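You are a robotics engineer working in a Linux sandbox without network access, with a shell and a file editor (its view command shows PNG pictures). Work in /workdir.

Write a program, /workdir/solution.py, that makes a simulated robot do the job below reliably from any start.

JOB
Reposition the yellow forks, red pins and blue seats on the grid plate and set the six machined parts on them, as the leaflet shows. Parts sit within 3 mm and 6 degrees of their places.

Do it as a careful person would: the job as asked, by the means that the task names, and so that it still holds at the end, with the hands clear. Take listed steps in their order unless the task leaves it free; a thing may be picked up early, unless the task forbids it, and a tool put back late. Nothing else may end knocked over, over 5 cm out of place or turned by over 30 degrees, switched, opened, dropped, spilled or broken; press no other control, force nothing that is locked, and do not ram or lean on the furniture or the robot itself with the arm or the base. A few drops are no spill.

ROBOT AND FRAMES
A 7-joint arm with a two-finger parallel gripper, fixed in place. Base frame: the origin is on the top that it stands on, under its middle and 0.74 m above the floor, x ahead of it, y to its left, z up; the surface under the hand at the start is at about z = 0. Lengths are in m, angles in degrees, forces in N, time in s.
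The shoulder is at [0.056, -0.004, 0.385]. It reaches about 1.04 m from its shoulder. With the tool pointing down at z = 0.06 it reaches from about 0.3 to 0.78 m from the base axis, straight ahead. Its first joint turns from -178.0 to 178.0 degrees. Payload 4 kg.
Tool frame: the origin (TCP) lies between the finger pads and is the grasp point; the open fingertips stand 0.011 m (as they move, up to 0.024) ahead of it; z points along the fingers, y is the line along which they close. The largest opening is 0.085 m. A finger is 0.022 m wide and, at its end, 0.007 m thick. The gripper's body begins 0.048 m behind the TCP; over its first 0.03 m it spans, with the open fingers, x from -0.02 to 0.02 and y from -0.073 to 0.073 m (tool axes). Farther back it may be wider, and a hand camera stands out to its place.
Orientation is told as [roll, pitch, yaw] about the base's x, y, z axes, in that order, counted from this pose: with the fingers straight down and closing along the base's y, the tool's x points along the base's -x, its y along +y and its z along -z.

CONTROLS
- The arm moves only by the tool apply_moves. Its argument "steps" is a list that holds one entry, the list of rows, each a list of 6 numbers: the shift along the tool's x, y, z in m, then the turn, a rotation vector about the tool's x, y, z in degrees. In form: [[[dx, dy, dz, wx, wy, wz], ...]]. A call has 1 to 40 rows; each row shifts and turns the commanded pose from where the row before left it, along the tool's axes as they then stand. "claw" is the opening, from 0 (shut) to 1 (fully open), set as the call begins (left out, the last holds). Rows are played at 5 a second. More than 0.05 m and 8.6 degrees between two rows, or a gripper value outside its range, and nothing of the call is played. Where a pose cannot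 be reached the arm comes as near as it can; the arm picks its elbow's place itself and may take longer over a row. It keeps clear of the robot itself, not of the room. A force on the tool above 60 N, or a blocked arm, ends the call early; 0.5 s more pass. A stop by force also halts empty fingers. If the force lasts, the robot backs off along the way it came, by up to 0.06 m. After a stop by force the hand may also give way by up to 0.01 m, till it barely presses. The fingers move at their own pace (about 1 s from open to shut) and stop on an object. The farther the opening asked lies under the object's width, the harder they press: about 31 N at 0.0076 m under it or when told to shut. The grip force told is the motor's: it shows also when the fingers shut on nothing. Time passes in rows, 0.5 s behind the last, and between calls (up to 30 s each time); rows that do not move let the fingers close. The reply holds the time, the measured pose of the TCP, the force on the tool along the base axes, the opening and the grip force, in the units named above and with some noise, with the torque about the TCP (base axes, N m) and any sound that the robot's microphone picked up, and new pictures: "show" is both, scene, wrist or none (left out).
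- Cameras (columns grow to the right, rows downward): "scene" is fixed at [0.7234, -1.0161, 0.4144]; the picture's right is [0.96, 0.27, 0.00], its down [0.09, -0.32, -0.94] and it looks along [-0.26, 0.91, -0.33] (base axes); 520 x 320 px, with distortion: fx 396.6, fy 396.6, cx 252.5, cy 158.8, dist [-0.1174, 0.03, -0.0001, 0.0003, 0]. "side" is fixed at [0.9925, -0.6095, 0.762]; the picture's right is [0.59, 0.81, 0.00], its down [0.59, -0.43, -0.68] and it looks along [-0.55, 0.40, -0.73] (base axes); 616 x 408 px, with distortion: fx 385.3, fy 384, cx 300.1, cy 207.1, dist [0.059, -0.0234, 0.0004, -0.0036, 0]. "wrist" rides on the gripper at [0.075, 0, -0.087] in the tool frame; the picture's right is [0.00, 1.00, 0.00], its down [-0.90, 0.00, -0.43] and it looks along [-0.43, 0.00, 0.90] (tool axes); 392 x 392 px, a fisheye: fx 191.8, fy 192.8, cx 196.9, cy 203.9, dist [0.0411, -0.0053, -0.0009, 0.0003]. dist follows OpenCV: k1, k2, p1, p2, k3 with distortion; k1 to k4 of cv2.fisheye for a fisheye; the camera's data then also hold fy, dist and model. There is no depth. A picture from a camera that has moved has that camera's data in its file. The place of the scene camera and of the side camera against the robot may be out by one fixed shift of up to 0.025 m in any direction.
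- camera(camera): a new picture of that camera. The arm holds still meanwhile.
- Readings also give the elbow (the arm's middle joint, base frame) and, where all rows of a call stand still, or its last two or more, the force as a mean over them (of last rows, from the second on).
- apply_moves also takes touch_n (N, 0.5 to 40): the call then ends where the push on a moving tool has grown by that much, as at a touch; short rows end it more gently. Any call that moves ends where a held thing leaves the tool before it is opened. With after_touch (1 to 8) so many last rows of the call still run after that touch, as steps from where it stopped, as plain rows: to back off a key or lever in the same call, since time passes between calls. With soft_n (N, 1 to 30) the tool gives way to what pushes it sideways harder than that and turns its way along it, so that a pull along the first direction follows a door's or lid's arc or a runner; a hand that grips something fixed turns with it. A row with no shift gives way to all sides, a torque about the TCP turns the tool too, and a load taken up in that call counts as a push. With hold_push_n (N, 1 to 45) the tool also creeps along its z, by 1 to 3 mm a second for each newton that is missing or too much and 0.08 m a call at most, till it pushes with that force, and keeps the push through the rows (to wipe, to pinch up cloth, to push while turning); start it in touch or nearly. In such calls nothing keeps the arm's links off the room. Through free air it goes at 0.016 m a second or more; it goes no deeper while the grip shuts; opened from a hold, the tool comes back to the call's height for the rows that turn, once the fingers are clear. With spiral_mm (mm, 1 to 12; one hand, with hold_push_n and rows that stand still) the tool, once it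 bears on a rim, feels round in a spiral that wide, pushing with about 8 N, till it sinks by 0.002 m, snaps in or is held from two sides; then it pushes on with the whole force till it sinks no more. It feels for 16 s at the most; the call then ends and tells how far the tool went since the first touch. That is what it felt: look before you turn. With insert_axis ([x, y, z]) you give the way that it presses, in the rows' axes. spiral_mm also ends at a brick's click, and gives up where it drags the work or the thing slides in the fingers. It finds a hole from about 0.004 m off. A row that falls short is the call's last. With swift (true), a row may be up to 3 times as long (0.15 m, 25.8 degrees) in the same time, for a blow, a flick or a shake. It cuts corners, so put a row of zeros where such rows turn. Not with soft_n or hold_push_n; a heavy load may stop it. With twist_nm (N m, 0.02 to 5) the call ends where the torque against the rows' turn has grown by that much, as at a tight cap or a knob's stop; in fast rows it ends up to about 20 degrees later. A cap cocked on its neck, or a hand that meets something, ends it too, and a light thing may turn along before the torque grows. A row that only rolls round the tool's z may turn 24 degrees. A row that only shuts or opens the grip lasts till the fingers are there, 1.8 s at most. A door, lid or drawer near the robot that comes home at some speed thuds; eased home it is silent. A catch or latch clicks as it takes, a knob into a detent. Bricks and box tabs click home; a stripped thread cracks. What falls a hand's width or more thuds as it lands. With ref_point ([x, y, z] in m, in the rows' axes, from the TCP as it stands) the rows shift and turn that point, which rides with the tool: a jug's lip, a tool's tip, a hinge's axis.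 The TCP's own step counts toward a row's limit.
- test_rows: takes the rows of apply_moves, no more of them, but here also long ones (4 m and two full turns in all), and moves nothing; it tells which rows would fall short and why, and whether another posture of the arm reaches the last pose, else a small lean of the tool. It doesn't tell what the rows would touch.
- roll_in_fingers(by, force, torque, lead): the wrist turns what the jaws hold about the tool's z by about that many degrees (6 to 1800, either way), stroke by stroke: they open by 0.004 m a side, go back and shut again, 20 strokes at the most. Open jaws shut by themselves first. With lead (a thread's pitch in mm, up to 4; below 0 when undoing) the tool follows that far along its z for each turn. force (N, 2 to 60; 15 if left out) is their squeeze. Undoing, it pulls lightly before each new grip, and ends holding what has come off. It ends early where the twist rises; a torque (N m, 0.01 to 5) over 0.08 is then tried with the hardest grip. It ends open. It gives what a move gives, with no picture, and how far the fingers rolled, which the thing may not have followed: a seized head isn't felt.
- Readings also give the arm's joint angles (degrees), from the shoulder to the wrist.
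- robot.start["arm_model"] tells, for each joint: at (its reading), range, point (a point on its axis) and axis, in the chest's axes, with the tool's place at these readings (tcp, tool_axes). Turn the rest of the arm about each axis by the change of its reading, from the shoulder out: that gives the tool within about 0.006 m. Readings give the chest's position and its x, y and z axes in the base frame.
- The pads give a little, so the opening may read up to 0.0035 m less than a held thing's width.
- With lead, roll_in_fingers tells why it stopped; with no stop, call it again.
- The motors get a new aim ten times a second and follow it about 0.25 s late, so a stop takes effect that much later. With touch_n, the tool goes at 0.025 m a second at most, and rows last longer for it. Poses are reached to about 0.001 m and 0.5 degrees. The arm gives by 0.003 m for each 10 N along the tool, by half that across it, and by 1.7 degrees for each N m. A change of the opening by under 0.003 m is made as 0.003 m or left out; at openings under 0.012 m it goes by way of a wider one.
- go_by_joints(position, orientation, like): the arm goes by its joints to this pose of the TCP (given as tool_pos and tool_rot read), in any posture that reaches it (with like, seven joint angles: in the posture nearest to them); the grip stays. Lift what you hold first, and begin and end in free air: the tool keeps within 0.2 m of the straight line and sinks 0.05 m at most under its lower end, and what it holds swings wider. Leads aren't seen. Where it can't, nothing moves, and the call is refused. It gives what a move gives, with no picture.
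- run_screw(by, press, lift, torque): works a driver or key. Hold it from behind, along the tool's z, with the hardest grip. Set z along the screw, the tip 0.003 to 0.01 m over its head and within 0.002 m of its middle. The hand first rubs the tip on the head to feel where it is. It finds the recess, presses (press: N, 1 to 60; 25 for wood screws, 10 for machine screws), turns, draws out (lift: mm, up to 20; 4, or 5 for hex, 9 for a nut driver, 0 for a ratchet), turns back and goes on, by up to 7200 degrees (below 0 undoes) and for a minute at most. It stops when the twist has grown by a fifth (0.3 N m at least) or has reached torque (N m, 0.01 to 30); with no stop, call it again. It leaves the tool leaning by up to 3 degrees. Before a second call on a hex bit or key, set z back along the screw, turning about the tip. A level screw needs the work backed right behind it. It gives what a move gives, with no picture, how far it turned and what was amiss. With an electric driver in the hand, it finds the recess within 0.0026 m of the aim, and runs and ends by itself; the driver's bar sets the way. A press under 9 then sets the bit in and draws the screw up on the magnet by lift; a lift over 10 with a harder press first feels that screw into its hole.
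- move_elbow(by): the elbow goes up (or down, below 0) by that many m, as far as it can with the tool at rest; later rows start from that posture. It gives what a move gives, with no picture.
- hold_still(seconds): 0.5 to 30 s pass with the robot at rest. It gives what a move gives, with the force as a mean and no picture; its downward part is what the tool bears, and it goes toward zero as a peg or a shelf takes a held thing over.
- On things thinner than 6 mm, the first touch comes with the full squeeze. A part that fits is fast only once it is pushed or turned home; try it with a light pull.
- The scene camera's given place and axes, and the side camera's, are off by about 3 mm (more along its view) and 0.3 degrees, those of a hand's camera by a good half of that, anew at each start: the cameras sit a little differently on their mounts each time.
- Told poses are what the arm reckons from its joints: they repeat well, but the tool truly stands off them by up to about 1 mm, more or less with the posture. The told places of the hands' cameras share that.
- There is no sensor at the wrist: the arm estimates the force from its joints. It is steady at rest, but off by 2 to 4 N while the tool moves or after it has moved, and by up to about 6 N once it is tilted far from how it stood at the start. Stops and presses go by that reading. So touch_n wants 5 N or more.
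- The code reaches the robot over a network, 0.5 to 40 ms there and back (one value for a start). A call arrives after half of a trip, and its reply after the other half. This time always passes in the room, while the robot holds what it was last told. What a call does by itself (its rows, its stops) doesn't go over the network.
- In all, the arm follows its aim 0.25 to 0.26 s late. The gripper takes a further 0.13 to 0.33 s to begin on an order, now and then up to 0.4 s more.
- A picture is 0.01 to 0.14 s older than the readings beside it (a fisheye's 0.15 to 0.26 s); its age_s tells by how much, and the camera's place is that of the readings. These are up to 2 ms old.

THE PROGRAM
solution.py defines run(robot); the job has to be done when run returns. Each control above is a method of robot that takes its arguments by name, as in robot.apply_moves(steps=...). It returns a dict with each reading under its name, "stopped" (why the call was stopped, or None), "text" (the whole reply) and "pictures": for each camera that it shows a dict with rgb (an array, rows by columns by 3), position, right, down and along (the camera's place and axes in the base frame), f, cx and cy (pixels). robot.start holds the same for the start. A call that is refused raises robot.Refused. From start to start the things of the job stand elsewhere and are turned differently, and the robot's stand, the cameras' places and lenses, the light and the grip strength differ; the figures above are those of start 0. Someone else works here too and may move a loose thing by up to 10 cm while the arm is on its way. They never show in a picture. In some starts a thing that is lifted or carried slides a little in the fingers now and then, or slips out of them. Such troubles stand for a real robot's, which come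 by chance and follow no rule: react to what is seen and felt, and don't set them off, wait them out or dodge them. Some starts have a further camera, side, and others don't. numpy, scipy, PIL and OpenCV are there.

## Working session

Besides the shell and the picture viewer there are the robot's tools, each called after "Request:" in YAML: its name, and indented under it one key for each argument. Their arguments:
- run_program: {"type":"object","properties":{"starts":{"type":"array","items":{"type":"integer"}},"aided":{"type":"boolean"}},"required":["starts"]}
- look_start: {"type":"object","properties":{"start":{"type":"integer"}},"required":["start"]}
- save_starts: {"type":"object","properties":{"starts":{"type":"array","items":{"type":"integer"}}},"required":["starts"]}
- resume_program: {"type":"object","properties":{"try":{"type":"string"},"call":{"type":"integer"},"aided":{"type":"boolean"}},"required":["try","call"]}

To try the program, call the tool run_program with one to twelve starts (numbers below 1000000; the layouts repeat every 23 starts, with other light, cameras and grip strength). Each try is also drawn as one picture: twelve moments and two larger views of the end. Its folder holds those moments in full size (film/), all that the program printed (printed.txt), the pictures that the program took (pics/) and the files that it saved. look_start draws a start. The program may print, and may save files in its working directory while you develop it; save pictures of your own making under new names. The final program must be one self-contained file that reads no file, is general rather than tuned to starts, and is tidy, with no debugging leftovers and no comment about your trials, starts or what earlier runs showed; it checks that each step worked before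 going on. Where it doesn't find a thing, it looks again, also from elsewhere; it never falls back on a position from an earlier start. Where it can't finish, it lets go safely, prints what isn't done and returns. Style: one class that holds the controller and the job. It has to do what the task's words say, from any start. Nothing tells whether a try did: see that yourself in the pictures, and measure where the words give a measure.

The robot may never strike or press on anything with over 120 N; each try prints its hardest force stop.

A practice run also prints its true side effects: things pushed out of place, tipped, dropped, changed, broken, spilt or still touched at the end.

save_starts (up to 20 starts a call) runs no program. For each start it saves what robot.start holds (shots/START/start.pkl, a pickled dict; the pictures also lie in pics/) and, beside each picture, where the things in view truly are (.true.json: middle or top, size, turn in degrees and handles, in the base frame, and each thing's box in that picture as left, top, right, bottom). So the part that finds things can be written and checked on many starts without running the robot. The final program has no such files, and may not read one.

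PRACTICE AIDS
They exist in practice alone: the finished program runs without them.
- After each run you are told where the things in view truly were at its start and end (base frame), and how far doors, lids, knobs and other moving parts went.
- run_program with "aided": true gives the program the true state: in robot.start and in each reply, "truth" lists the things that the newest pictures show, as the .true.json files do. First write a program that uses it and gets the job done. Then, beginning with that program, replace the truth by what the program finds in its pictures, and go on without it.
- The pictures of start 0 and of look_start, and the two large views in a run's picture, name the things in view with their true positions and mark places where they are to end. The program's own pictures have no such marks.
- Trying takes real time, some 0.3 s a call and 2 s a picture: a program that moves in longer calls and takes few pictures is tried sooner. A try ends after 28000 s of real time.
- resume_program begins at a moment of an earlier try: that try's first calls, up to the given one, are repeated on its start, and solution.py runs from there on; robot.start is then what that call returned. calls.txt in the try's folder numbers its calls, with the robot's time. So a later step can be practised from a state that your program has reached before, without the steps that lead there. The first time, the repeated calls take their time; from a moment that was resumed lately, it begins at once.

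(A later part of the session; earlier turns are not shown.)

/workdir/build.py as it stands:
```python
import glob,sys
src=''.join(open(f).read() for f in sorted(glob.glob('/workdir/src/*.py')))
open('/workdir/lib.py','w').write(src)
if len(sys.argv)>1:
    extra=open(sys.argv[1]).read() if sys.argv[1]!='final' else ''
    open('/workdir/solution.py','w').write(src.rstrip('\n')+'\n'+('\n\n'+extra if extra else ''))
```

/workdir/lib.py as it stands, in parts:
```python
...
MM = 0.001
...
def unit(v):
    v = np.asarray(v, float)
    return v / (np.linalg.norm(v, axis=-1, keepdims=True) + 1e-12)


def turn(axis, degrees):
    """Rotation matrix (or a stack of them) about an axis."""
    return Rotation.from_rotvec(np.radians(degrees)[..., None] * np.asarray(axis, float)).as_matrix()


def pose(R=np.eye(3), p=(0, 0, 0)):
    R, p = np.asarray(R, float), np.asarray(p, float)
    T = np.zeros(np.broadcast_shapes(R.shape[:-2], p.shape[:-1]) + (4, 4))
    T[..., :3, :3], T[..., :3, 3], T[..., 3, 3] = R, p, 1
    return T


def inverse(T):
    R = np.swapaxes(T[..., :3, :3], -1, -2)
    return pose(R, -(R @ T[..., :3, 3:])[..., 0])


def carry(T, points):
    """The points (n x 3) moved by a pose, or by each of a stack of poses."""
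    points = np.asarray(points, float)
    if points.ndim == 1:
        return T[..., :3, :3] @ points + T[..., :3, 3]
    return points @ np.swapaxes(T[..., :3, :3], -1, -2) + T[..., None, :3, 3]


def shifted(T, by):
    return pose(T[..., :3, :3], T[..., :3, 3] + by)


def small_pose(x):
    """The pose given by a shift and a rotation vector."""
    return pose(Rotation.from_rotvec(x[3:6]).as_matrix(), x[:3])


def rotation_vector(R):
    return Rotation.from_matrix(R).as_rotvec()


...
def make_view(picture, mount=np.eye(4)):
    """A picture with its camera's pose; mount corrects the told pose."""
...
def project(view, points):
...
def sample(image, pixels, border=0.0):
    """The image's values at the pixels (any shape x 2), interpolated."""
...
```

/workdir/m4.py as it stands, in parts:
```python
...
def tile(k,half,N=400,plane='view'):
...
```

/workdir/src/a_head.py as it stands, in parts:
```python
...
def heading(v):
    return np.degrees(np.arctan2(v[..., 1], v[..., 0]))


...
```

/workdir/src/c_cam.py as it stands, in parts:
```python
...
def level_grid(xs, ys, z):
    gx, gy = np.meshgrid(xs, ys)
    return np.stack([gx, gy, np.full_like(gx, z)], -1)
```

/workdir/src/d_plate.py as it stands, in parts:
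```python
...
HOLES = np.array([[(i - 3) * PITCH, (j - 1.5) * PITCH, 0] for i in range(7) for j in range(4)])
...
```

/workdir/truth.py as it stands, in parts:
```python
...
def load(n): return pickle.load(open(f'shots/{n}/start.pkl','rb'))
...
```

Request:
resume_program:
  try: "007_start0"
  call: 67

```text
start 0: the program ran to its end; ended at 218 s after 96 calls; force stops 0; side effects: fx pin2 is still touched; picture: runs/008_start0/film.png
truly, at the start (base frame, m): yellow fork middle [0.406, -0.347, 0.018], turned 158.0 degrees; yellow fork middle [0.494, -0.363, 0.018], turned 58.0 degrees; red locating pin middle [0.661, -0.216, 0.031], turned -60.0 degrees; red locating pin middle [0.381, 0.068, 0.012], turned 53.0 degrees; red locating pin middle [0.424, -0.255, 0.024], turned 0.0 degrees; red locating pin middle [0.815, -0.209, 0.024], turned 173.0 degrees; blue seat middle [0.386, 0.125, 0.018], turned 133.0 degrees; blue seat middle [0.687, -0.073, 0.018], turned 69.0 degrees; blue seat middle [0.373, -0.198, 0.019], turned 137.0 degrees; brass shaft middle [0.292, 0.181, 0.012], turned -55.0 degrees; pillow block middle [0.324, 0.038, 0.022], turned 30.0 degrees; black tie bar middle [0.173, -0.025, 0.008], turned -50.0 degrees; brass bush middle [0.755, -0.405, 0.02], turned -8.0 degrees; steel bush middle [0.701, -0.358, 0.02], turned 176.0 degrees; nylon bush middle [0.861, -0.316, 0.02], turned -75.0 degrees
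truly, at the end (base frame, m): yellow fork middle [0.406, -0.347, 0.018], turned 158.0 degrees; yellow fork middle [0.494, -0.363, 0.018], turned 58.0 degrees; red locating pin middle [0.661, -0.216, 0.031], turned -60.0 degrees; red locating pin middle [0.381, 0.068, 0.012], turned 53.0 degrees; red locating pin middle [0.534, -0.173, 0.031], turned 1.0 degrees; red locating pin middle [0.815, -0.209, 0.024], turned 173.0 degrees; blue seat middle [0.386, 0.125, 0.018], turned 133.0 degrees; blue seat middle [0.687, -0.073, 0.018], turned 69.0 degrees; blue seat middle [0.373, -0.198, 0.019], turned 137.0 degrees; brass shaft middle [0.292, 0.181, 0.012], turned -55.0 degrees; pillow block middle [0.324, 0.038, 0.022], turned 30.0 degrees; black tie bar middle [0.173, -0.025, 0.008], turned -50.0 degrees; brass bush middle [0.755, -0.405, 0.02], turned -8.0 degrees; steel bush middle [0.701, -0.358, 0.02], turned 176.0 degrees; nylon bush middle [0.861, -0.316, 0.02], turned -75.0 degrees; leaflet middle [0.785, 0.049, 0.133], turned -49.0 degrees
[ 0.5326 -0.1723  0.0459]
(0, 0) plain15 [ 0.4  0.3 -0.1] [-0.5  0.  -0.2] [ 0.1 -0.3  0. ] end [ 0.2 -0.4 -0.1] t 1.7 [-1.8, -0.1, 6.4] [-0.3, 0.0, -0.4] 
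(0, 0) soft2 [ 0.8  0.7 -0.7] [ 0.2 -0.5  0.4] [ 0.4 -0.5  0. ] end [ 0.2 -0.8 -0.2] t 1.7 [-1.4, 1.2, 6.8] [0.0, 0.1, 0.1] 
(0, 0) soft4 [0.5 0.3 0.2] [-0.6 -0.3  0. ] [ 0.7 -0.2 -0.2] end [ 0.2 -0.7 -0.2] t 1.7 [-1.8, 0.3, 7.9] [-0.2, -0.3, -0.3] 
(0, 0) spiral [ 0.1 -0.6  0. ] [ 0.2 -0.4  0. ] [-0.4  0.6  0.3] end [-0.9 -1.2  0.1] t 10.8 [1.4, -1.0, 0.6] [0.2, -0.9, 0.0]  it sank and bears again, or is h
(1, 0) plain15 [0.5 0.3 0.4] [-0.3 -0.7 -0.5] [ 0.   0.  -0.1] end [ 0.7 -0.7 11.2] t 1.5 [-2.7, -0.9, 1.8] [-0.1, -0.2, -0.3]  the force on the tool changed by
(1, 0) soft2 [ 0.6  0.8 -0.4] [-0.7  0.5  0.9] [-0.2 -0.8 -0.2] end [ 0.5 -0.5 -0.1] t 1.9 [-0.8, -1.2, 1.8] [-0.6, 0.2, -0.7]  the force on the tool changed by
(1, 0) soft4 [ 1.1 -0.1 -0.5] [-0.7 -0.3 -0.1] [0.  0.2 0.2] end [ 0.9 -0.6 11.3] t 1.4 [-1.5, -1.1, 2.4] [-0.4, -0.1, -0.7]  the force on the tool changed by
(1, 0) spiral [ 0.6 -0.8  1.3] [-0.2  0.6 -1.3] [-0.2 -0.2 -0.5] end [-1.  -1.3  0.1] t 10.6 [0.7, -0.2, 1.1] [0.3, -1.6, 0.2]  it sank and bears again, or is h
(0, -1.5) plain15 [1.3 0.6 0.2] [-0.6 -0.2 -0.9] [0.1 0.4 0.3] end [-0.1 -1.1 -0.3] t 1.7 [-3.1, 2.0, 7.0] [-0.4, -0.1, -0.3] 
(0, -1.5) soft2 [-0.3 -0.2 -0.1] [ 0.3 -0.2 -0.5] [0.  0.1 0.2] end [-0.1 -1.2 -0.2] t 1.8 [-0.7, 0.9, 8.2] [-0.5, -0.1, -0.3] 
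(0, -1.5) soft4 [ 0.5 -0.6  0.9] [0.2 0.1 0. ] [ 0.   0.  -1.1] end [ 0.1 -0.9 -0.2] t 1.7 [-2.1, 1.8, 8.0] [-0.5, 0.0, -0.3] 
(0, -1.5) spiral [ 0.4 -0.2  0. ] [0.2 0.1 0.4] [0.  0.2 0. ] end [-1.2 -0.6 -0.2] t 17.9 [5.6, -2.1, 7.4] [-0.6, -1.3, 2.1] 
(-2.5, 0) plain15 [-0.2  0.7 -0.2] [ 0.6 -1.2  0. ] [-0.8 -0.1 -0.4] end [-1.1 -0.6  0.4] t 1.7 [0.1, -0.9, 7.9] [-0.5, -0.1, -0.4] 
(-2.5, 0) soft2 [ 0.5  0.3 -0.4] [-0.4 -0.1 -0.2] [ 0.1 -0.6  0.2] end [-1.2 -0.5  0.5] t 1.8 [1.6, 0.7, 6.9] [-0.7, -0.4, 0.1] 
(-2.5, 0) soft4 [ 0.1  1.1 -0.7] [-0.2 -0.4  0.5] [ 0.9  0.7 -0.7] end [-0.7 -0.4  0.2] t 1.7 [-1.2, -2.0, 8.6] [-0.4, 0.2, -0.1] 
(-2.5, 0) spiral [-0.1  0.5  0.5] [ 0.3  0.  -0.7] [-0.7  0.  -0.2] end [ 0.   0.  -0.2] t 9.4 [-0.8, -0.9, 0.6] [-0.7, 0.8, 0.5]  it sank and bears again, or is h
```

```bash
cd /workdir
cat > src/b_shapes.py <<'E'
# ---------------------------------------------------------------- the things
# A thing is a few prisms, in mm, standing upright on the origin, x along it.

def rectangle(x0, x1, y0, y1):
    return np.array([[x0, y0], [x1, y0], [x1, y1], [x0, y1]], float)


def arc(x, y, radius, start, end, count):
    a = np.radians(np.linspace(start, end, count))
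    return np.stack([x + radius * np.cos(a), y + radius * np.sin(a)], 1)


def disc(radius, x=0, y=0, sides=36):
    return arc(x, y, radius, 0, 360, sides + 1)[:-1]


def prism(outline, axis, low, high, colour):
    frame = {"x": [Y, Z, X], "y": [X, Z, Y], "z": [X, Y, Z]}[axis]
    return Record(outline=outline * MM, frame=np.array(frame), low=low * MM, high=high * MM, colour=colour)


def prism_distance(part, points):
    """Signed distance from the points to a prism."""
    step, size = 0.25 * MM, 800
    mask = np.zeros((size, size), np.uint8)
    cv2.fillPoly(mask, [np.round((part.outline / step + size / 2) * 16).astype(np.int32)], 1, shift=4)
    flat = (cv2.distanceTransform(1 - mask, cv2.DIST_L2, 5) - cv2.distanceTransform(mask, cv2.DIST_L2, 5)) * step
    local = points @ part.frame.T
    across = sample(flat, local[..., :2] / step + size / 2, 0.1)
    along = np.maximum(part.low - local[..., 2], local[..., 2] - part.high)
    return np.maximum(across, along)


def prism_edges(part, spacing=2.5 * MM):
    """Points on a prism's edges: place, direction and the two faces' normals."""
    a, b = part.outline, np.roll(part.outline, -1, 0)
    tangents = np.c_[unit(b - a), np.zeros(len(a))]
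    normals = np.cross(tangents, Z)
    rows = []
    for k in range(len(a)):
        count = max(1, round(np.linalg.norm(b[k] - a[k]) / spacing))
        for s, (w, cap) in itertools.product((np.arange(count) + 0.5) / count, ((part.low, -Z), (part.high, Z))):
            rows.append([np.r_[a[k] + s * (b[k] - a[k]), w], tangents[k], normals[k], cap])
        count = max(1, round((part.high - part.low) / spacing))
        for s in (np.arange(count) + 0.5) / count:
            rows.append([np.r_[a[k], part.low + s * (part.high - part.low)], Z, normals[k - 1], normals[k]])
    return np.array(rows) @ part.frame


def make_shape(parts, bores=()):
    """Everything that is needed to see, grip and avoid a thing.

    bores are the mouths of its holes: middle (mm), outward normal, radius (mm).
    """
    edges, colours = [], []
    for part in parts:
        e = prism_edges(part)
        outside = e[:, 0] + unit(e[:, 2] + e[:, 3]) * 0.4 * MM
        free = np.ones(len(e), bool)
        for other in parts:
            if other is not part:
                free &= prism_distance(other, outside) > 0.45 * MM
        edges.append(e[free])
        colours += [part.colour] * free.sum()
    for middle, normal, radius in bores:
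        ring = turn(normal, np.arange(0, 360, 20)) @ unit(np.cross(normal, [1, 1, 1]))
        edges.append(np.stack([(middle + ring * radius) * MM, np.cross(normal, ring), -ring, ring * 0 + normal], 1))
        colours += ["bore"] * len(ring)
    edges = np.concatenate(edges)
    low = np.round(edges[:, 0].min(0), 3) - 3 * MM
    high = edges[:, 0].max(0) + 3.5 * MM
    cells = np.stack(np.meshgrid(*[np.arange(a, b, MM) for a, b in zip(low, high)], indexing="ij"), -1)
    each = np.stack([prism_distance(part, cells) for part in parts])
    field = each.min(0)
    skin = (field < 0) & (field > -1.2 * MM)
    skin[1::2] = skin[:, 1::2] &= True
    main = parts[0].colour
    core = each[[part.colour == main for part in parts]].min(0)
    inner = cells[(core < -1.5 * MM) & (core > -3 * MM)]
    return Record(edges=edges, colours=np.array(colours), colour=main, low=low, field=field,
                  middle=(edges[:, 0].min(0) + edges[:, 0].max(0)) / 2,
                  sharp=np.sum(edges[:, 2] * edges[:, 3], 1) < 0.7,
                  skin=spread(np.r_[edges[:, 0], cells[skin]], 260), inner=spread(inner, 48),
                  solid=cells[skin])


def spread(points, count):
    """Some of the points, as far apart from each other as can be."""
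    chosen, gaps = [], np.linalg.norm(points - points.mean(0), axis=1)
    for k in range(count):
        chosen.append(points[np.argmax(gaps)])
        new = np.linalg.norm(points - chosen[-1], axis=1)
        gaps = np.minimum(gaps, new) if k else new
    return np.array(chosen)


def depth_in(shape, points):
    """How deep the points (in the thing's frame) lie inside it; below 0 outside."""
    index = np.clip(np.round((points - shape.low) / MM).astype(int), 0, np.array(shape.field.shape) - 1)
    return -shape.field[index[..., 0], index[..., 1], index[..., 2]]


def make_shapes():
    upright = np.r_[[[-30, 23], [30, 23]], arc(25, 70, 5, 0, 90, 5), [[11, 75], [8, 72]],
                    arc(0, 60, 8, 0, -180, 9), [[-8, 72], [-11, 75]], arc(-25, 70, 5, 90, 180, 5)]
    boss = np.r_[[[-18, 12], [18, 12]], arc(9, 35, 9, 0, 90, 5), arc(-9, 35, 9, 90, 180, 5)]
    shapes = {
        "fork": make_shape([prism(rectangle(-40, 40, -10, 26), "z", 13, 23, "yellow"),
                            prism(upright, "y", 10, 24, "yellow"),
                            prism(disc(5.2, -30), "z", 0, 13, "metal"),
                            prism(disc(5.2, 30), "z", 0, 13, "metal")]),
        "pin": make_shape([prism(disc(12), "z", 13, 29, "red"), prism(disc(5.2), "z", 0, 13, "metal"),
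                           prism(disc(3.8), "z", 29, 44.5, "metal")]),
        "seat": make_shape([prism(disc(19), "z", 13, 36, "blue"), prism(disc(5.2), "z", 0, 13, "metal")],
                           [((0, 0, 36), Z, 15)]),
        "shaft": make_shape([prism(disc(13.86, sides=6), "x", -36, 36, "yellow"),
                             prism(disc(7.5), "x", -60, -36, "yellow"), prism(disc(7.5), "x", 36, 60, "yellow")]),
        "pillow block": make_shape([prism(rectangle(-42, 42, -16, 16), "z", 0, 12, "metal"),
                                    prism(boss, "y", -16, 16, "metal")],
                                   [((x, 0, z), n, 4.5) for x in (-30, 30) for z, n in ((0, -Z), (12, Z))]
                                   + [((0, 16 * s, 26), s * Y, 8) for s in (-1, 1)]),
        "tie bar": make_shape([prism(rectangle(-54, 54, -11, 11), "z", 0, 15, "black")],
                              [((x, 0, z), n, 4.5) for x in (-42.4, 42.4) for z, n in ((0, -Z), (15, Z))]),
    }
    for name, colour in (("brass bush", "yellow"), ("steel bush", "metal"), ("nylon bush", "white")):
        shapes[name] = make_shape([prism(disc(17), "z", 30, 39, colour), prism(disc(14), "z", 0, 30, colour)],
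                                  [((0, 0, 39), Z, 7), ((0, 0, 0), -Z, 7)])
    return shapes


E
sed -i '/skin\[1::2\]/d' src/b_shapes.py
cat > src/e_fit.py <<'E'
# ---------------------------------------------------------------- seeing things

def soft(value, edge, width):
    """0 well below the edge, 1 well above it."""
    return np.clip((value - edge) / width + 0.5, 0, 1)


def classify(view, white):
    """Adds to the view, for each colour, how much each pixel has of it."""
    view.image = view.rgb.astype(np.float32) / white.astype(np.float32)
    r, g, b = np.log(cv2.GaussianBlur(view.image, (0, 0), 0.6) + 4).transpose(2, 0, 1)
    red = soft(r - g, 0.45, 0.3) * soft(b - g, -0.35, 0.2)
    blue = soft(b - (r + g) / 2, 0.3, 0.25)
    yellow = soft((r + g) / 2 - b, 0.42, 0.25) * soft(r - g, -0.1, 0.1) * soft(g - b, 0.3, 0.2)
    plain = (1 - soft(g - (r + b) / 2, 0.085, 0.08)) * (1 - np.maximum(np.maximum(red, blue), yellow))
    view.maps = {"red": red, "blue": blue, "yellow": yellow, "metal": plain, "white": plain, "black": plain}


def hidden(shape, T, points, eye, beyond=False):
    """Whether the thing itself lies between the points and the eye (or anywhere on that line)."""
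    steps = np.r_[np.arange(1.5, 20, 1.5), np.arange(20, 100, 3)] * MM
    steps = np.r_[steps, 0, -steps] if beyond else steps
    local = carry(inverse(T), points)
    way = unit(carry(inverse(T), eye) - local)
    return depth_in(shape, local[:, None] + way[:, None] * steps[:, None]).max(1) > (0 if beyond else 0.8 * MM)


def visible_edges(shape, T, view, others=()):
    """The edge points that the view should show, and which of them are outline."""
    eye = view.T[:3, 3]
    points = carry(T, shape.edges[:, 0])
    way = carry(inverse(T), eye) - shape.edges[:, 0]
    front = np.einsum("nkj,nj->nk", shape.edges[:, 2:], unit(way))
    bore = shape.colours == "bore"
    outline = ((front[:, 0] > 0) != (front[:, 1] > 0)) & ~bore
    keep = np.nonzero(np.where(bore, front[:, 1] > 0.3, outline | ((front.min(1) > 0.15) & shape.sharp)))[0]
    keep = keep[in_sight(view, points[keep])]
    for other, place in [(shape, T), *others]:
        keep = keep[~hidden(other, place, points[keep], eye)]
    points, e = points[keep], shape.edges[keep] @ T[:3, :3].T
    out = unit(np.cross(e[:, 1], points - eye))
    out *= np.sign(np.sum(out * np.where(bore[keep, None], e[:, 2], e[:, 2] + e[:, 3]), 1))[:, None]
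    pixel = np.linalg.norm(points - eye, axis=1, keepdims=True) / view.f[0]
    outline = outline[keep] & ~hidden(shape, T, points + out * np.maximum(2 * pixel, 1.5 * MM), eye, beyond=True)
    return keep, out, outline


def match_edges(shape, T, view, reach, others=()):
    """For each visible edge point, how far off (in pixels) the picture has that edge."""
    keep, out, outline = visible_edges(shape, T, view, others)
    points = carry(T, shape.edges[keep, 0])
    pixels = project(view, points)
    along = project(view, points + shape.edges[keep, 1] @ T[:3, :3].T * MM) - pixels
    normals = unit(along[:, ::-1] * [1, -1])
    normals *= np.sign(np.sum(normals * (project(view, points + out * MM) - pixels), 1))[:, None]
    offsets = np.arange(-reach - 2, reach + 2.1, 0.5)
    line = pixels[:, None] + normals[:, None] * offsets[:, None]
    aside = unit(along)[:, None] * 0.7
    profile = (sample(view.image, line + aside) + sample(view.image, line - aside)) / 2
    change = profile[:, 4:-2] - profile[:, 2:-4]
    strength = np.linalg.norm(change, axis=2) / (profile.mean(2).mean(1, keepdims=True) + 40)
    gate = np.ones_like(strength)
    colours = shape.colours[keep]
    for colour in set(colours):
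        rows = colours == colour
        if colour == "bore":
            gate[rows] = soft(-change[rows].sum(2), 0, 10) * 0.75 + 0.25
        else:
            rows &= outline
            has = sample(view.maps[colour], line[rows])
            least = 0.02 if colour in ("red", "blue", "yellow") else 0.4
            gate[rows] = np.maximum(has[:, :-6] - has[:, 6:], least)
    offsets = offsets[3:-3]
    peak = (strength[:, 1:-1] >= strength[:, :-2]) & (strength[:, 1:-1] > strength[:, 2:])
    merit = peak * (np.minimum(strength, 0.5) * gate)[:, 1:-1]
    best = np.argmax(merit * np.exp(-0.5 * (offsets[1:-1] / (0.7 * reach)) ** 2), 1)
    rows = np.arange(len(keep))
    a, b, c = (strength[rows, best + k] for k in range(3))
    off = offsets[best + 1] + 0.25 * (a - c) / np.minimum(a + c - 2 * b, -1e-6)
    main = outline | (colours == "bore")
    weight = soft(merit[rows, best], 0.07, 0.1) * np.where(main, 1, 0.3)
    return Record(points=points, pixels=pixels, normals=normals, off=np.clip(off, -reach, reach), weight=weight, main=main)


def fit_pose(shape, T, views, loose, axes=np.eye(3), reach=6, around=None, others=()):
    """Moves the thing till its edges lie on the pictures'.

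    loose tells how far it may well be from the pose around: three shifts (mm)
    and three turns (degrees) along the given axes.  Gives the pose and the
    share of its outline that was found.
    """
    around = T if around is None else around
    stiff = np.diag(1 / np.r_[np.array(loose[:3]) * MM, np.radians(loose[3:])]) @ np.kron(np.eye(2), axes.T)
    for span in [s for s in (9, 6, 6, 4, 4, 2.5, 2.5) if s <= reach] + [1.5, 1.5]:
        middle = carry(T, shape.middle)
        rows, offs, weights, mains = [], [], [], []
        for view in views:
            m = match_edges(shape, T, view, span, others)
            slope = np.stack([np.sum((project(view, m.points + a * 1e-4) - m.pixels) * m.normals, 1) * 1e4
                              for a in (X, Y, Z)], 1)
            rows.append(np.c_[slope, np.cross(m.points - middle, slope)])
            offs.append(m.off), weights.append(m.weight), mains.append(m.main)
        A, off, weight, main = (np.concatenate(v) for v in (rows, offs, weights, mains))
        if main.sum() < 8:
            return T, 0.0
        gone = np.r_[middle - carry(around, shape.middle), rotation_vector(T[:3, :3] @ around[:3, :3].T)]
        step = np.zeros(6)
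        for scale in (1.0, 0.5, 0.3):
            w = weight / (1 + ((off - A @ step) / (scale * span)) ** 2)
            step = np.linalg.solve(A.T @ (A * w[:, None]) + stiff.T @ stiff, A.T @ (w * off) - stiff.T @ stiff @ gone)
        T = pose(p=middle) @ small_pose(step) @ pose(p=-middle) @ T
    found = weight * np.exp(-0.5 * ((off - A @ step) / 0.6) ** 2)
    return T, float(found[main].mean())


def in_sight(view, points):
    """Whether the points fall within the picture and clear of the hand."""
    pixels = project(view, points)
    height, width = view.rgb.shape[:2]
    inside = np.all((pixels > 4) & (pixels < [width - 5, height - 5]), -1)
    if view.fisheye:
        inside &= np.linalg.norm(pixels - view.c, axis=-1) < 1.04 * view.f[0]
    return inside


E
python3 build.py; cat > ov.py <<'E'
from lib import *
import pickle
np.set_printoptions(precision=4,suppress=True,linewidth=170)
def overlay(shape,T,view,N=300,half=None,txt='',match=True):
    c=carry(T,shape.middle); ext=np.ptp(shape.edges[:,0],axis=0).max()
    u=project(view,c); h=(half or ext*0.68)/np.linalg.norm(c-view.T[:3,3])*view.f[0]*1.1; k=N/2/h
    im=cv2.warpAffine(view.rgb[...,::-1].copy(),np.array([[k,0,N/2-k*u[0]],[0,k,N/2-k*u[1]]]),(N,N),flags=cv2.INTER_CUBIC)
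    im=(255*(im/255.)**0.7).astype(np.uint8)
    m=match_edges(shape,T,view,1.5)
    for p,w,mn,o in zip(m.pixels,m.weight,m.main,m.off):
        q=((p-u)*k+N/2)*16; col=(255,0,255) if mn else (255,255,0)
        if mn and (w<0.5 or abs(o)>0.8): col=(0,0,255)
        cv2.circle(im,tuple(q.astype(int)),16,col,-1,cv2.LINE_AA,4)
    cv2.putText(im,txt,(3,14),0,0.45,(255,255,255),1); return im
def sheet(ims,c=6,name='v/a.png'):
    ims=list(ims)
    while len(ims)%c: ims.append(ims[0]*0)
    cv2.imwrite(name,np.vstack([np.hstack(ims[i:i+c]) for i in range(0,len(ims),c)]))
NAME={'yellow fork':'fork','red locating pin':'pin','blue seat':'seat','brass shaft':'shaft','black tie bar':'tie bar'}
E
cat > t2.py <<'E'
from ov import *
import time
t=time.time(); S=make_shapes(); print(time.time()-t)
L=pickle.load(open('runs/006_start1/log.pkl','rb')); x=np.load('cal006.npy'); M=small_pose(x[4:])
ims=[]
for k in (9,11,12,14,15,21,23,30,31,41,42,44,45,47,49,51,53,55,57,59):
    n,r=L[k]; t=n[0]; kind=NAME.get(t['name'],t['name']); s=S[kind]
    v=make_view(r['pictures']['wrist'],M); classify(v,np.array([1.06,1,0.92]))
    best=[]
    for fl in ((0,180) if kind=='fork' else (0,)):
        R=turn(Z,t['yaw']+fl); T=pose(R,t['centre']-R@s.middle)
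        if kind=='pin': T=shifted(T,[0,0,-T[2,3]])
        t0=time.time(); best.append(fit_pose(s,T,[v],[5,5,0.3,0.3,0.3,5],reach=4)); dt=time.time()-t0
    T,q=max(best,key=lambda b:b[1])
    print(k,kind,((carry(T,s.middle)-t['centre'])*1000).round(1),round(q,2),'%.2fs'%dt)
    ims.append(overlay(s,T,v,txt=f'{k} {q:.2f}'))
sheet(ims,5)
E
rm -f v/a.png; python3 t2.py
```

```text
1.192387342453003
9 fork [-0.6 -8.8  0. ] 0.23 0.02s
11 fork [-0.3 -1.4 -0. ] 0.5 0.01s
12 fork [-0.7 -0.8  0.2] 0.49 0.02s
14 fork [-0.2 -1.7 -0.3] 0.39 0.02s
15 fork [-0.7 -1.1  0. ] 0.59 0.01s
21 pin [-0.4  0.6 -1.9] 0.63 0.01s
23 pin [-0.   1.3 -1.8] 0.91 0.01s
30 seat [ 1.3 -0.1 -0.2] 0.7 0.01s
31 seat [ 0.6  0.1 -0.1] 0.69 0.01s
41 shaft [ 1.6 -0.7  0. ] 0.69 0.02s
42 shaft [-1.  -0.9 -0.3] 0.71 0.02s
44 pillow block [-0.9  1.1  0.1] 0.35 0.02s
45 pillow block [ 0.7 -0.1 -0.1] 0.83 0.01s
47 tie bar [ 0.3 -0.  -0.2] 0.55 0.01s
49 tie bar [-0.6 -0.7 -0.2] 0.6 0.01s
51 brass bush [ 0.  -0.9 -0.2] 0.47 0.01s
53 brass bush [-0.7  0.7 -0.1] 0.75 0.01s
55 steel bush [ 2.9  1.5 -0.1] 0.31 0.01s
57 nylon bush [ 2.1  1.8 -0.1] 0.53 0.01s
59 nylon bush [-0.6  0.4 -0.1] 0.9 0.01s
```

View /workdir/v/a.png

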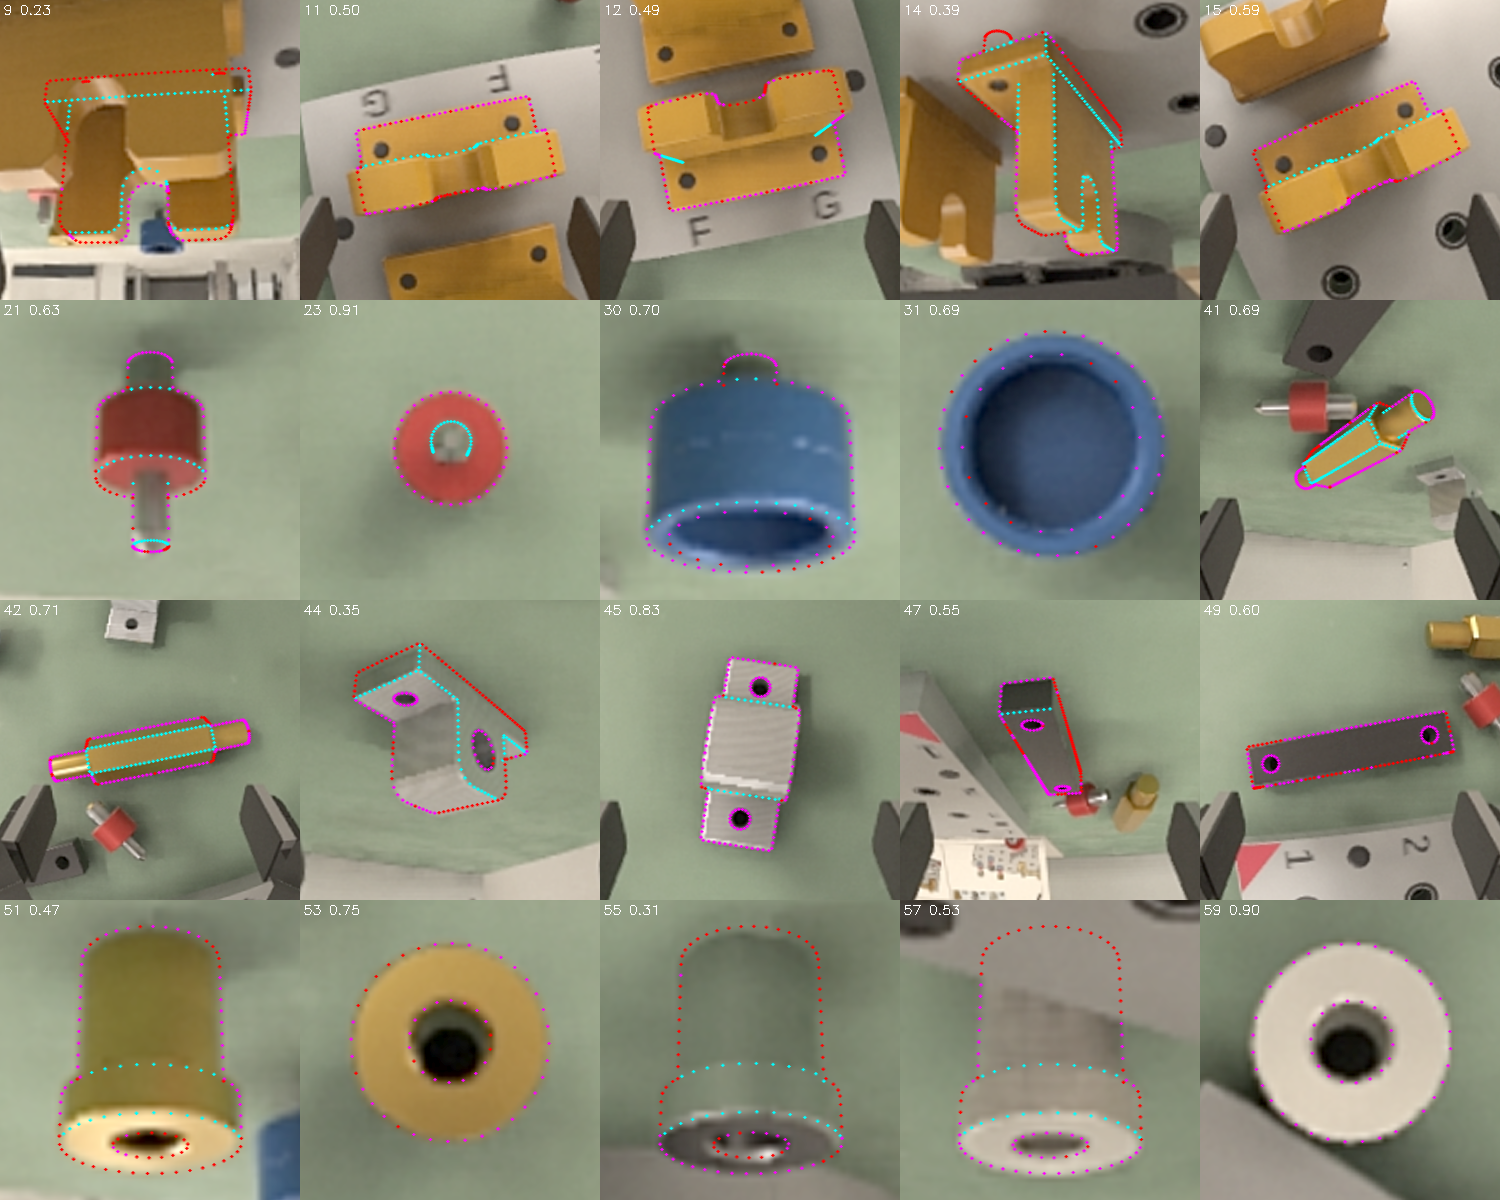

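```bash
cd /workdir; cat >> src/d_plate.py <<'E'
def measure_holes(view, plate, reach=6 * MM):
    """Numbers and pixels of the empty holes that the view shows clearly."""
    step, half = 0.5 * MM, 23
    slack = round(reach / step)
    radius = np.hypot(*np.mgrid[-half:half + 1, -half:half + 1]) * step
    template = (soft(radius, 5.7 * MM, MM) + soft(radius, 9 * MM, MM)).astype(np.float32)
    side = np.arange(-half - slack, half + slack + 1) * step
    patch = level_grid(side, side, 0) @ plate[:3, :3].T
    grey = view.rgb.mean(2, dtype=np.float32)
    holes = carry(plate, HOLES)
    steep = unit(view.T[:3, 3] - holes)[:, 2] > 0.3
    numbers, pixels = [], []
    for k in np.nonzero(steep & in_sight(view, holes))[0]:
        fit = cv2.matchTemplate(sample(grey, project(view, holes[k] + patch)), template, cv2.TM_CCOEFF_NORMED)
        _, top, _, (x, y) = cv2.minMaxLoc(fit)
        if top > 0.85 and 0 < min(x, y) and max(x, y) < 2 * slack:
            lines = (fit[y, x - 1:x + 2], fit[y - 1:y + 2, x])
            fine = [0.5 * (a - c) / min(a + c - 2 * b, -1e-9) for a, b, c in lines]
            numbers.append(k)
            pixels.append(project(view, carry(plate, HOLES[k] + np.r_[np.add([x, y], fine) - slack, 0] * step)))
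    return np.array(numbers, int), np.reshape(pixels, (-1, 2))


def calibrate(views, plate):
    """The plate's pose and the hand camera's true mount, from the holes in several views."""
    seen = [(view, *measure_holes(view, plate, 10 * MM)) for view in views]
    seen = [s for s in seen if len(s[1]) >= 6]
    doubt = np.r_[[20, 20, 0.3, 20], [1.5] * 3, [3] * 3, np.tile([0.5] * 3 + [0.7] * 3, len(seen))] * MM

    def place(x):
        return plate @ small_pose(np.r_[x[:3], 0, 0, x[3]])

    def misfit(x):
        errors = [x / doubt * 0.15]
        for k, (view, numbers, pixels) in enumerate(seen):
            moved = Record(**{**vars(view), "T": view.told @ small_pose(x[4:10]) @ small_pose(x[10 + 6 * k:])})
            errors.append((project(moved, carry(place(x), HOLES[numbers])) - pixels).ravel())
        return np.concatenate(errors)

    x = least_squares(misfit, np.zeros(len(doubt)), x_scale=doubt, loss="soft_l1", f_scale=0.4).x
    return place(x), small_pose(x[4:10])


def plate_as_seen(view, plate):
    """The plate's pose according to this view, which shares the arm's small errors."""
    numbers, pixels = measure_holes(view, plate, 4 * MM)
    if len(numbers) < 3:
        return plate
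    pivot = pose(p=HOLES[numbers].mean(0))
    doubt = np.array([1.5, 1.5, 1.2, 1.5, 1.5, 2]) * MM

    def place(x):
        return plate @ pivot @ small_pose(x) @ inverse(pivot)

    def misfit(x):
        return np.r_[x / doubt * 0.2, (project(view, carry(place(x), HOLES[numbers])) - pixels).ravel()]

    return place(least_squares(misfit, np.zeros(6), x_scale=doubt, loss="soft_l1", f_scale=0.3).x)


E
python3 build.py; cat > dims.py <<'E'
from ov import *
import sys
PL=pickle.load(open('plates.pkl','rb'))
data=[]
for run,n,P0 in (('006_start1',1,pose(turn(Z,180),[0.45,-0.135,0.02])),('005_start0',0,pose(turn(Z,-45),[0.555,-0.152,0.02]))):
    L=pickle.load(open(f'runs/{run}/log.pkl','rb'))
    vs=[make_view(r['pictures']['wrist']) for _,r in L]
    P,M=calibrate(vs[:20],P0); print(P[:3,3],heading(P[:3,0]),M[:3,3]*1000,np.degrees(rotation_vector(M[:3,:3])))
    for k,(nn,r) in enumerate(L):
        if not isinstance(nn[0],dict) or (run[2]=='6' and k in (9,10,13,17,18,19,20)): continue
        v=make_view(r['pictures']['wrist'],M); classify(v,np.array([1.06,1,0.92]) if n else np.ones(3)); data.append((nn[0],v,f'{run[2]}:{k}'))
def fork(d):
    up=np.r_[[[-d['w'],d['zb']],[d['w'],d['zb']]],arc(d['w']-d['r'],d['h']-d['r'],d['r'],0,90,5),[[d['s']+d['c'],d['h']],[d['s'],d['h']-d['c']]],arc(0,d['sz'],d['s'],0,-180,9),[[-d['s'],d['h']-d['c']],[-d['s']-d['c'],d['h']]],arc(d['r']-d['w'],d['h']-d['r'],d['r'],90,180,5)]
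    return make_shape([prism(rectangle(-d['L'],d['L'],d['y0'],d['y1']),'z',13,d['zb'],'yellow'),prism(up,'y',d['u0'],d['u1'],'yellow'),prism(disc(d['p'],-30),'z',d['p0'],13,'metal'),prism(disc(d['p'],30),'z',d['p0'],13,'metal')],[((x,0,d['zb']),Z,d['b']) for x in (-30,30)])
def pin(d): return make_shape([prism(disc(d['R']),'z',d['z0'],d['z1'],'red'),prism(disc(d['p']),'z',0,d['z0'],'metal'),prism(disc(d['n']),'z',d['z1'],d['h'],'metal')])
def seat(d): return make_shape([prism(disc(d['R']),'z',d['z0'],d['z1'],'blue'),prism(disc(d['p']),'z',0,d['z0'],'metal')],[((0,0,d['z1']),Z,d['b'])])
def shaft(d): return make_shape([prism(disc(d['R'],sides=6),'x',-d['a'],d['a'],'yellow'),prism(disc(d['r']),'x',-d['L'],-d['a'],'yellow'),prism(disc(d['r']),'x',d['a'],d['L'],'yellow')])
def pil(d):
    boss=np.r_[[[-d['w'],d['zb']],[d['w'],d['zb']]],arc(d['w']-d['r'],d['h']-d['r'],d['r'],0,90,5),arc(d['r']-d['w'],d['h']-d['r'],d['r'],90,180,5)]
    return make_shape([prism(rectangle(-d['L'],d['L'],-d['y'],d['y']),'z',0,d['zb'],'metal'),prism(boss,'y',-d['y'],d['y'],'metal')],[((x,0,d['zb']),Z,d['b']) for x in (-30,30)]+[((0,d['y']*s,d['bz']),s*Y,d['B']) for s in (-1,1)])
def bar(d): return make_shape([prism(rectangle(-d['L'],d['L'],-d['y'],d['y']),'z',0,d['h'],'black')],[((x*d['x'],0,d['h']),Z,d['b']) for x in (-1,1)])
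def bush(c): return lambda d: make_shape([prism(disc(d['R']),'z',d['zb'],d['h'],c),prism(disc(d['r']),'z',0,d['zb'],c)],[((0,0,d['h']),Z,d['b'])])
B=dict(R=17,r=14,zb=30,h=39,b=7)
J={'fork':(fork,dict(w=33,zb=21,r=5,h=75,s=8,c=3,sz=60,L=40,y0=-10,y1=26,u0=10,u1=24,p=5.2,p0=0,b=4)),'pin':(pin,dict(R=12,z0=13,z1=29,p=5.2,n=3.8,h=44.5)),
'seat':(seat,dict(R=19,z0=13,z1=36,p=5.2,b=15)),'shaft':(shaft,dict(R=13.86,a=36,L=60,r=7.5)),'pillow block':(pil,dict(w=18,zb=12,r=9,h=44,L=42,y=16,b=4.5,bz=26,B=8)),
'tie bar':(bar,dict(L=54,y=11,h=15,x=42.4,b=4.5)),'brass bush':(bush('yellow'),dict(B)),'nylon bush':(bush('white'),dict(B))}
ims=[]
for kind,(mk,d) in J.items():
    s=mk(d); obs=[]
    for t,v,tag in data:
        if NAME.get(t['name'],t['name'])!=kind: continue
        Rs=[turn(Z,t['yaw']+f) for f in (0,180)] if t['tilt']==0 else [turn(Z,a)@turn(X,b) for a in range(0,360,10) for b in (90,-90)]
        c=[fit_pose(s,pose(R,t['centre']-R@s.middle),[v],[3,3,1,.5,.5,5],reach=4) for R in Rs]
        T,q=max(c,key=lambda b:b[1])
        if q>0.3: obs.append([T,v,tag,t['tilt']])
    def cost(d,keep=False):
        s=mk(d); tot=0
        for o in obs:
            T,q=fit_pose(s,o[0],[o[1]],[3,3,0.25,.2,.2,5],reach=1); m=match_edges(s,T,o[1],2)
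            tot+=np.sum(m.weight*np.exp(-0.5*(m.off/0.6)**2))/max(m.weight.sum(),1)
        return tot/len(obs)
    c0=cost(d)
    for st in (1,1,0.5,0.25):
        for k in d:
            for sg in (1,-1):
                while True:
                    e=dict(d); e[k]+=sg*st; c=cost(e)
                    if c>c0+1e-3: d,c0=e,c
                    else: break
    print(kind,len(obs),round(c0,2),d,flush=True)
    s=mk(d)
    for o in obs[:: 1 if kind=='fork' else 4]:
        T,q=fit_pose(s,o[0],[o[1]],[3,3,1,.5,.5,5],reach=3); ims.append(overlay(s,T,o[1],N=250,txt=f'{o[2]} {q:.2f}'))
sheet(ims[:18],6)
E
rm -f v/a.png; time python3 dims.py
```

```text
[ 0.4496 -0.1353  0.0199] 179.8946653177295 [-0.2527  0.0914  1.2659] [-0.1364 -0.0608  0.0687]
[ 0.556  -0.1525  0.0199] -45.02100123444497 [-0.6397  0.9867 -0.5424] [0.1717 0.1934 0.173 ]
fork 11 0.81 {'w': 33.75, 'zb': 22.75, 'r': 6.25, 'h': 74.5, 's': 9, 'c': 3.25, 'sz': 59.75, 'L': 39.25, 'y0': -11.25, 'y1': 27, 'u0': 10.5, 'u1': 24, 'p': 8.2, 'p0': -1, 'b': 3.5}
pin 16 0.81 {'R': 11.75, 'z0': 13.0, 'z1': 28.25, 'p': 4.45, 'n': 3.8, 'h': 44.5}
seat 20 0.79 {'R': 19, 'z0': 12, 'z1': 35, 'p': 5.7, 'b': 16.25}
shaft 6 0.83 {'R': 13.86, 'a': 38.5, 'L': 60, 'r': 7.5}
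pillow block 6 0.86 {'w': 19, 'zb': 10, 'r': 9.5, 'h': 44, 'L': 42, 'y': 16, 'b': 4.25, 'bz': 25, 'B': 8.5}
tie bar 4 0.81 {'L': 53.5, 'y': 10.75, 'h': 15.25, 'x': 42.65, 'b': 4.5}
brass bush 4 0.83 {'R': 17, 'r': 14, 'zb': 28.75, 'h': 38, 'b': 7}
nylon bush 4 0.91 {'R': 17, 'r': 14, 'zb': 30, 'h': 38.75, 'b': 6.75}
real	2m37.054s
user	2m38.685s
sys	0m1.937s
```

View /workdir/v/a.png

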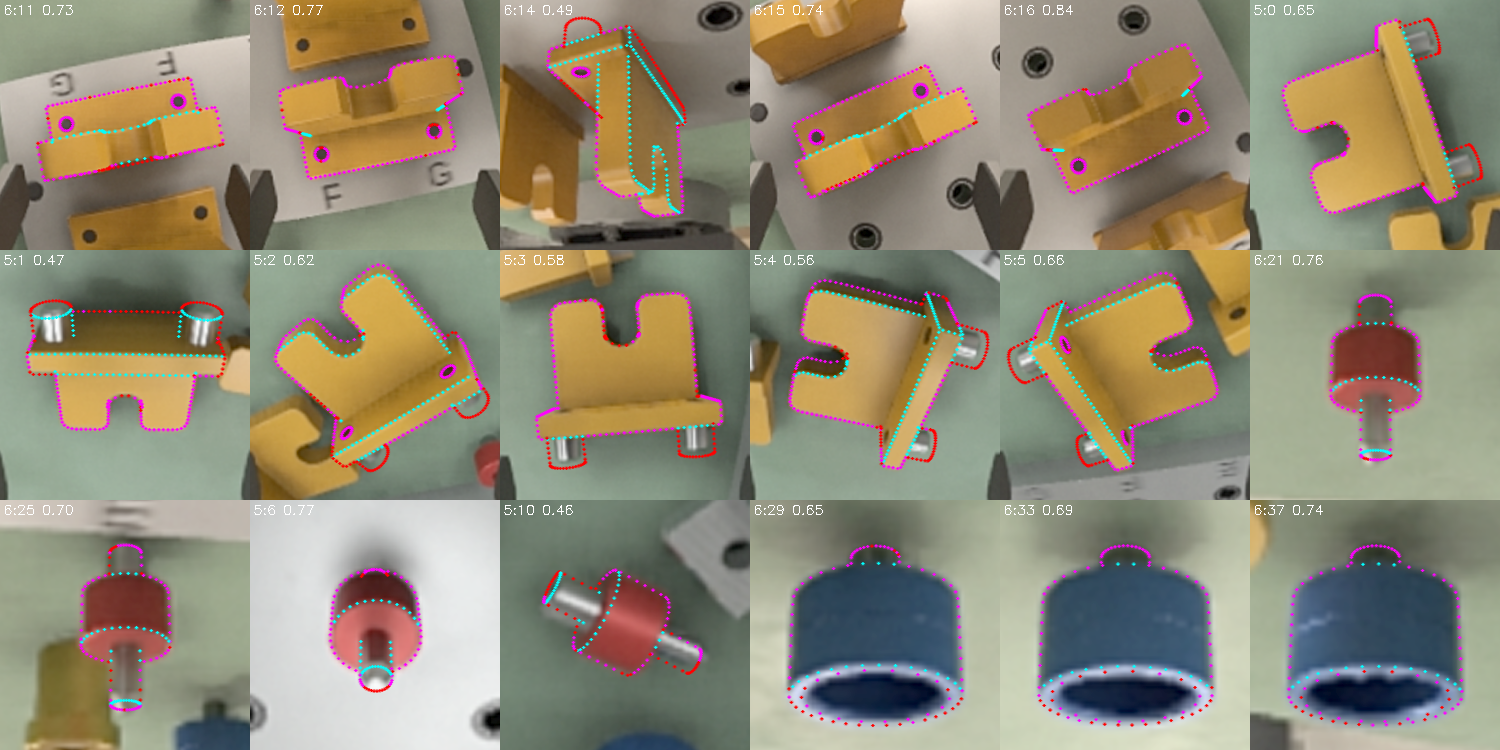

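```bash
cd /workdir; sed -i 's|tot+=np.sum(m.weight\*np.exp(-0.5\*(m.off/0.6)\*\*2))/max(m.weight.sum(),1)|tot+=np.sum(m.weight*np.exp(-0.5*(m.off/0.6)**2))/np.where(m.main,1,0.3).sum()|; s/for st in (1,1,0.5,0.25)/for st in (1,0.5,0.25)/; s/dict(w=33,zb=21,r=5,h=75,s=8,c=3,sz=60,L=40,y0=-10,y1=26,u0=10,u1=24,p=5.2,p0=0,b=4)/dict(w=34,zb=23,r=6,h=75,s=8.5,c=3,sz=60,L=40,y0=-10,y1=26,u0=10,u1=24,p=5,p0=0,b=3.5)/; s/dict(w=18,zb=12,r=9,h=44,L=42,y=16,b=4.5,bz=26,B=8)/dict(w=19,zb=10,r=9,h=44,L=42,y=16,b=4.25,bz=25,B=8.5)/' dims.py
cat >> dims.py <<'E'
ims=[]
def ortho(v,o,ex,ey,hx,hy,px=0.00025):
    a,b=np.meshgrid(np.arange(-hx,hx,px),np.arange(-hy,hy,px)); im=sample(v.rgb,project(v,o+a[...,None]*ex+b[...,None]*ey))[...,::-1].copy()
    im=(255*(im/255.)**0.7).astype(np.uint8)
    for t in np.arange(-0.07,0.07,0.01): u=int(round((t+hx)/px)); cv2.line(im,(u,0),(u,im.shape[0]),(255,0,0),1)
    return im
S=make_shapes()
for t,v,tag in data:
    if t['name']=='brass shaft' and tag in('6:42','6:43','5:22'):
        T,q=fit_pose(S['shaft'],pose(turn(Z,t['yaw']),t['centre']),[v],[3,3,.3,.3,.3,5],reach=4)
        ims.append(ortho(v,T[:3,3],T[:3,0],T[:3,1],0.07,0.02))
cv2.imwrite('v/b.png',np.vstack(ims))
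E
rm -f v/a.png; python3 dims.py
```

```text
[ 0.4496 -0.1353  0.0199] 179.8946653177295 [-0.2527  0.0914  1.2659] [-0.1364 -0.0608  0.0687]
[ 0.556  -0.1525  0.0199] -45.02100123444497 [-0.6397  0.9867 -0.5424] [0.1717 0.1934 0.173 ]
fork 11 0.76 {'w': 34, 'zb': 22.5, 'r': 6.5, 'h': 75, 's': 9.0, 'c': 3.5, 'sz': 60.0, 'L': 39.75, 'y0': -11.5, 'y1': 24, 'u0': 10.5, 'u1': 24, 'p': 4.25, 'p0': 1.5, 'b': 3.75}
pin 16 0.74 {'R': 11.75, 'z0': 13.0, 'z1': 28.25, 'p': 4.45, 'n': 3.8, 'h': 43.5}
seat 20 0.75 {'R': 19, 'z0': 12.0, 'z1': 35, 'p': 5.7, 'b': 15.75}
shaft 6 0.73 {'R': 13.86, 'a': 34.75, 'L': 60, 'r': 7.75}
pillow block 6 0.74 {'w': 19, 'zb': 10, 'r': 9.5, 'h': 44, 'L': 42, 'y': 16, 'b': 4.25, 'bz': 25, 'B': 8.5}
tie bar 4 0.69 {'L': 53.5, 'y': 10.75, 'h': 15.25, 'x': 42.65, 'b': 4.5}
brass bush 4 0.78 {'R': 17, 'r': 14, 'zb': 29, 'h': 38, 'b': 7}
nylon bush 4 0.77 {'R': 17, 'r': 14.25, 'zb': 30, 'h': 38.75, 'b': 6.75}
```

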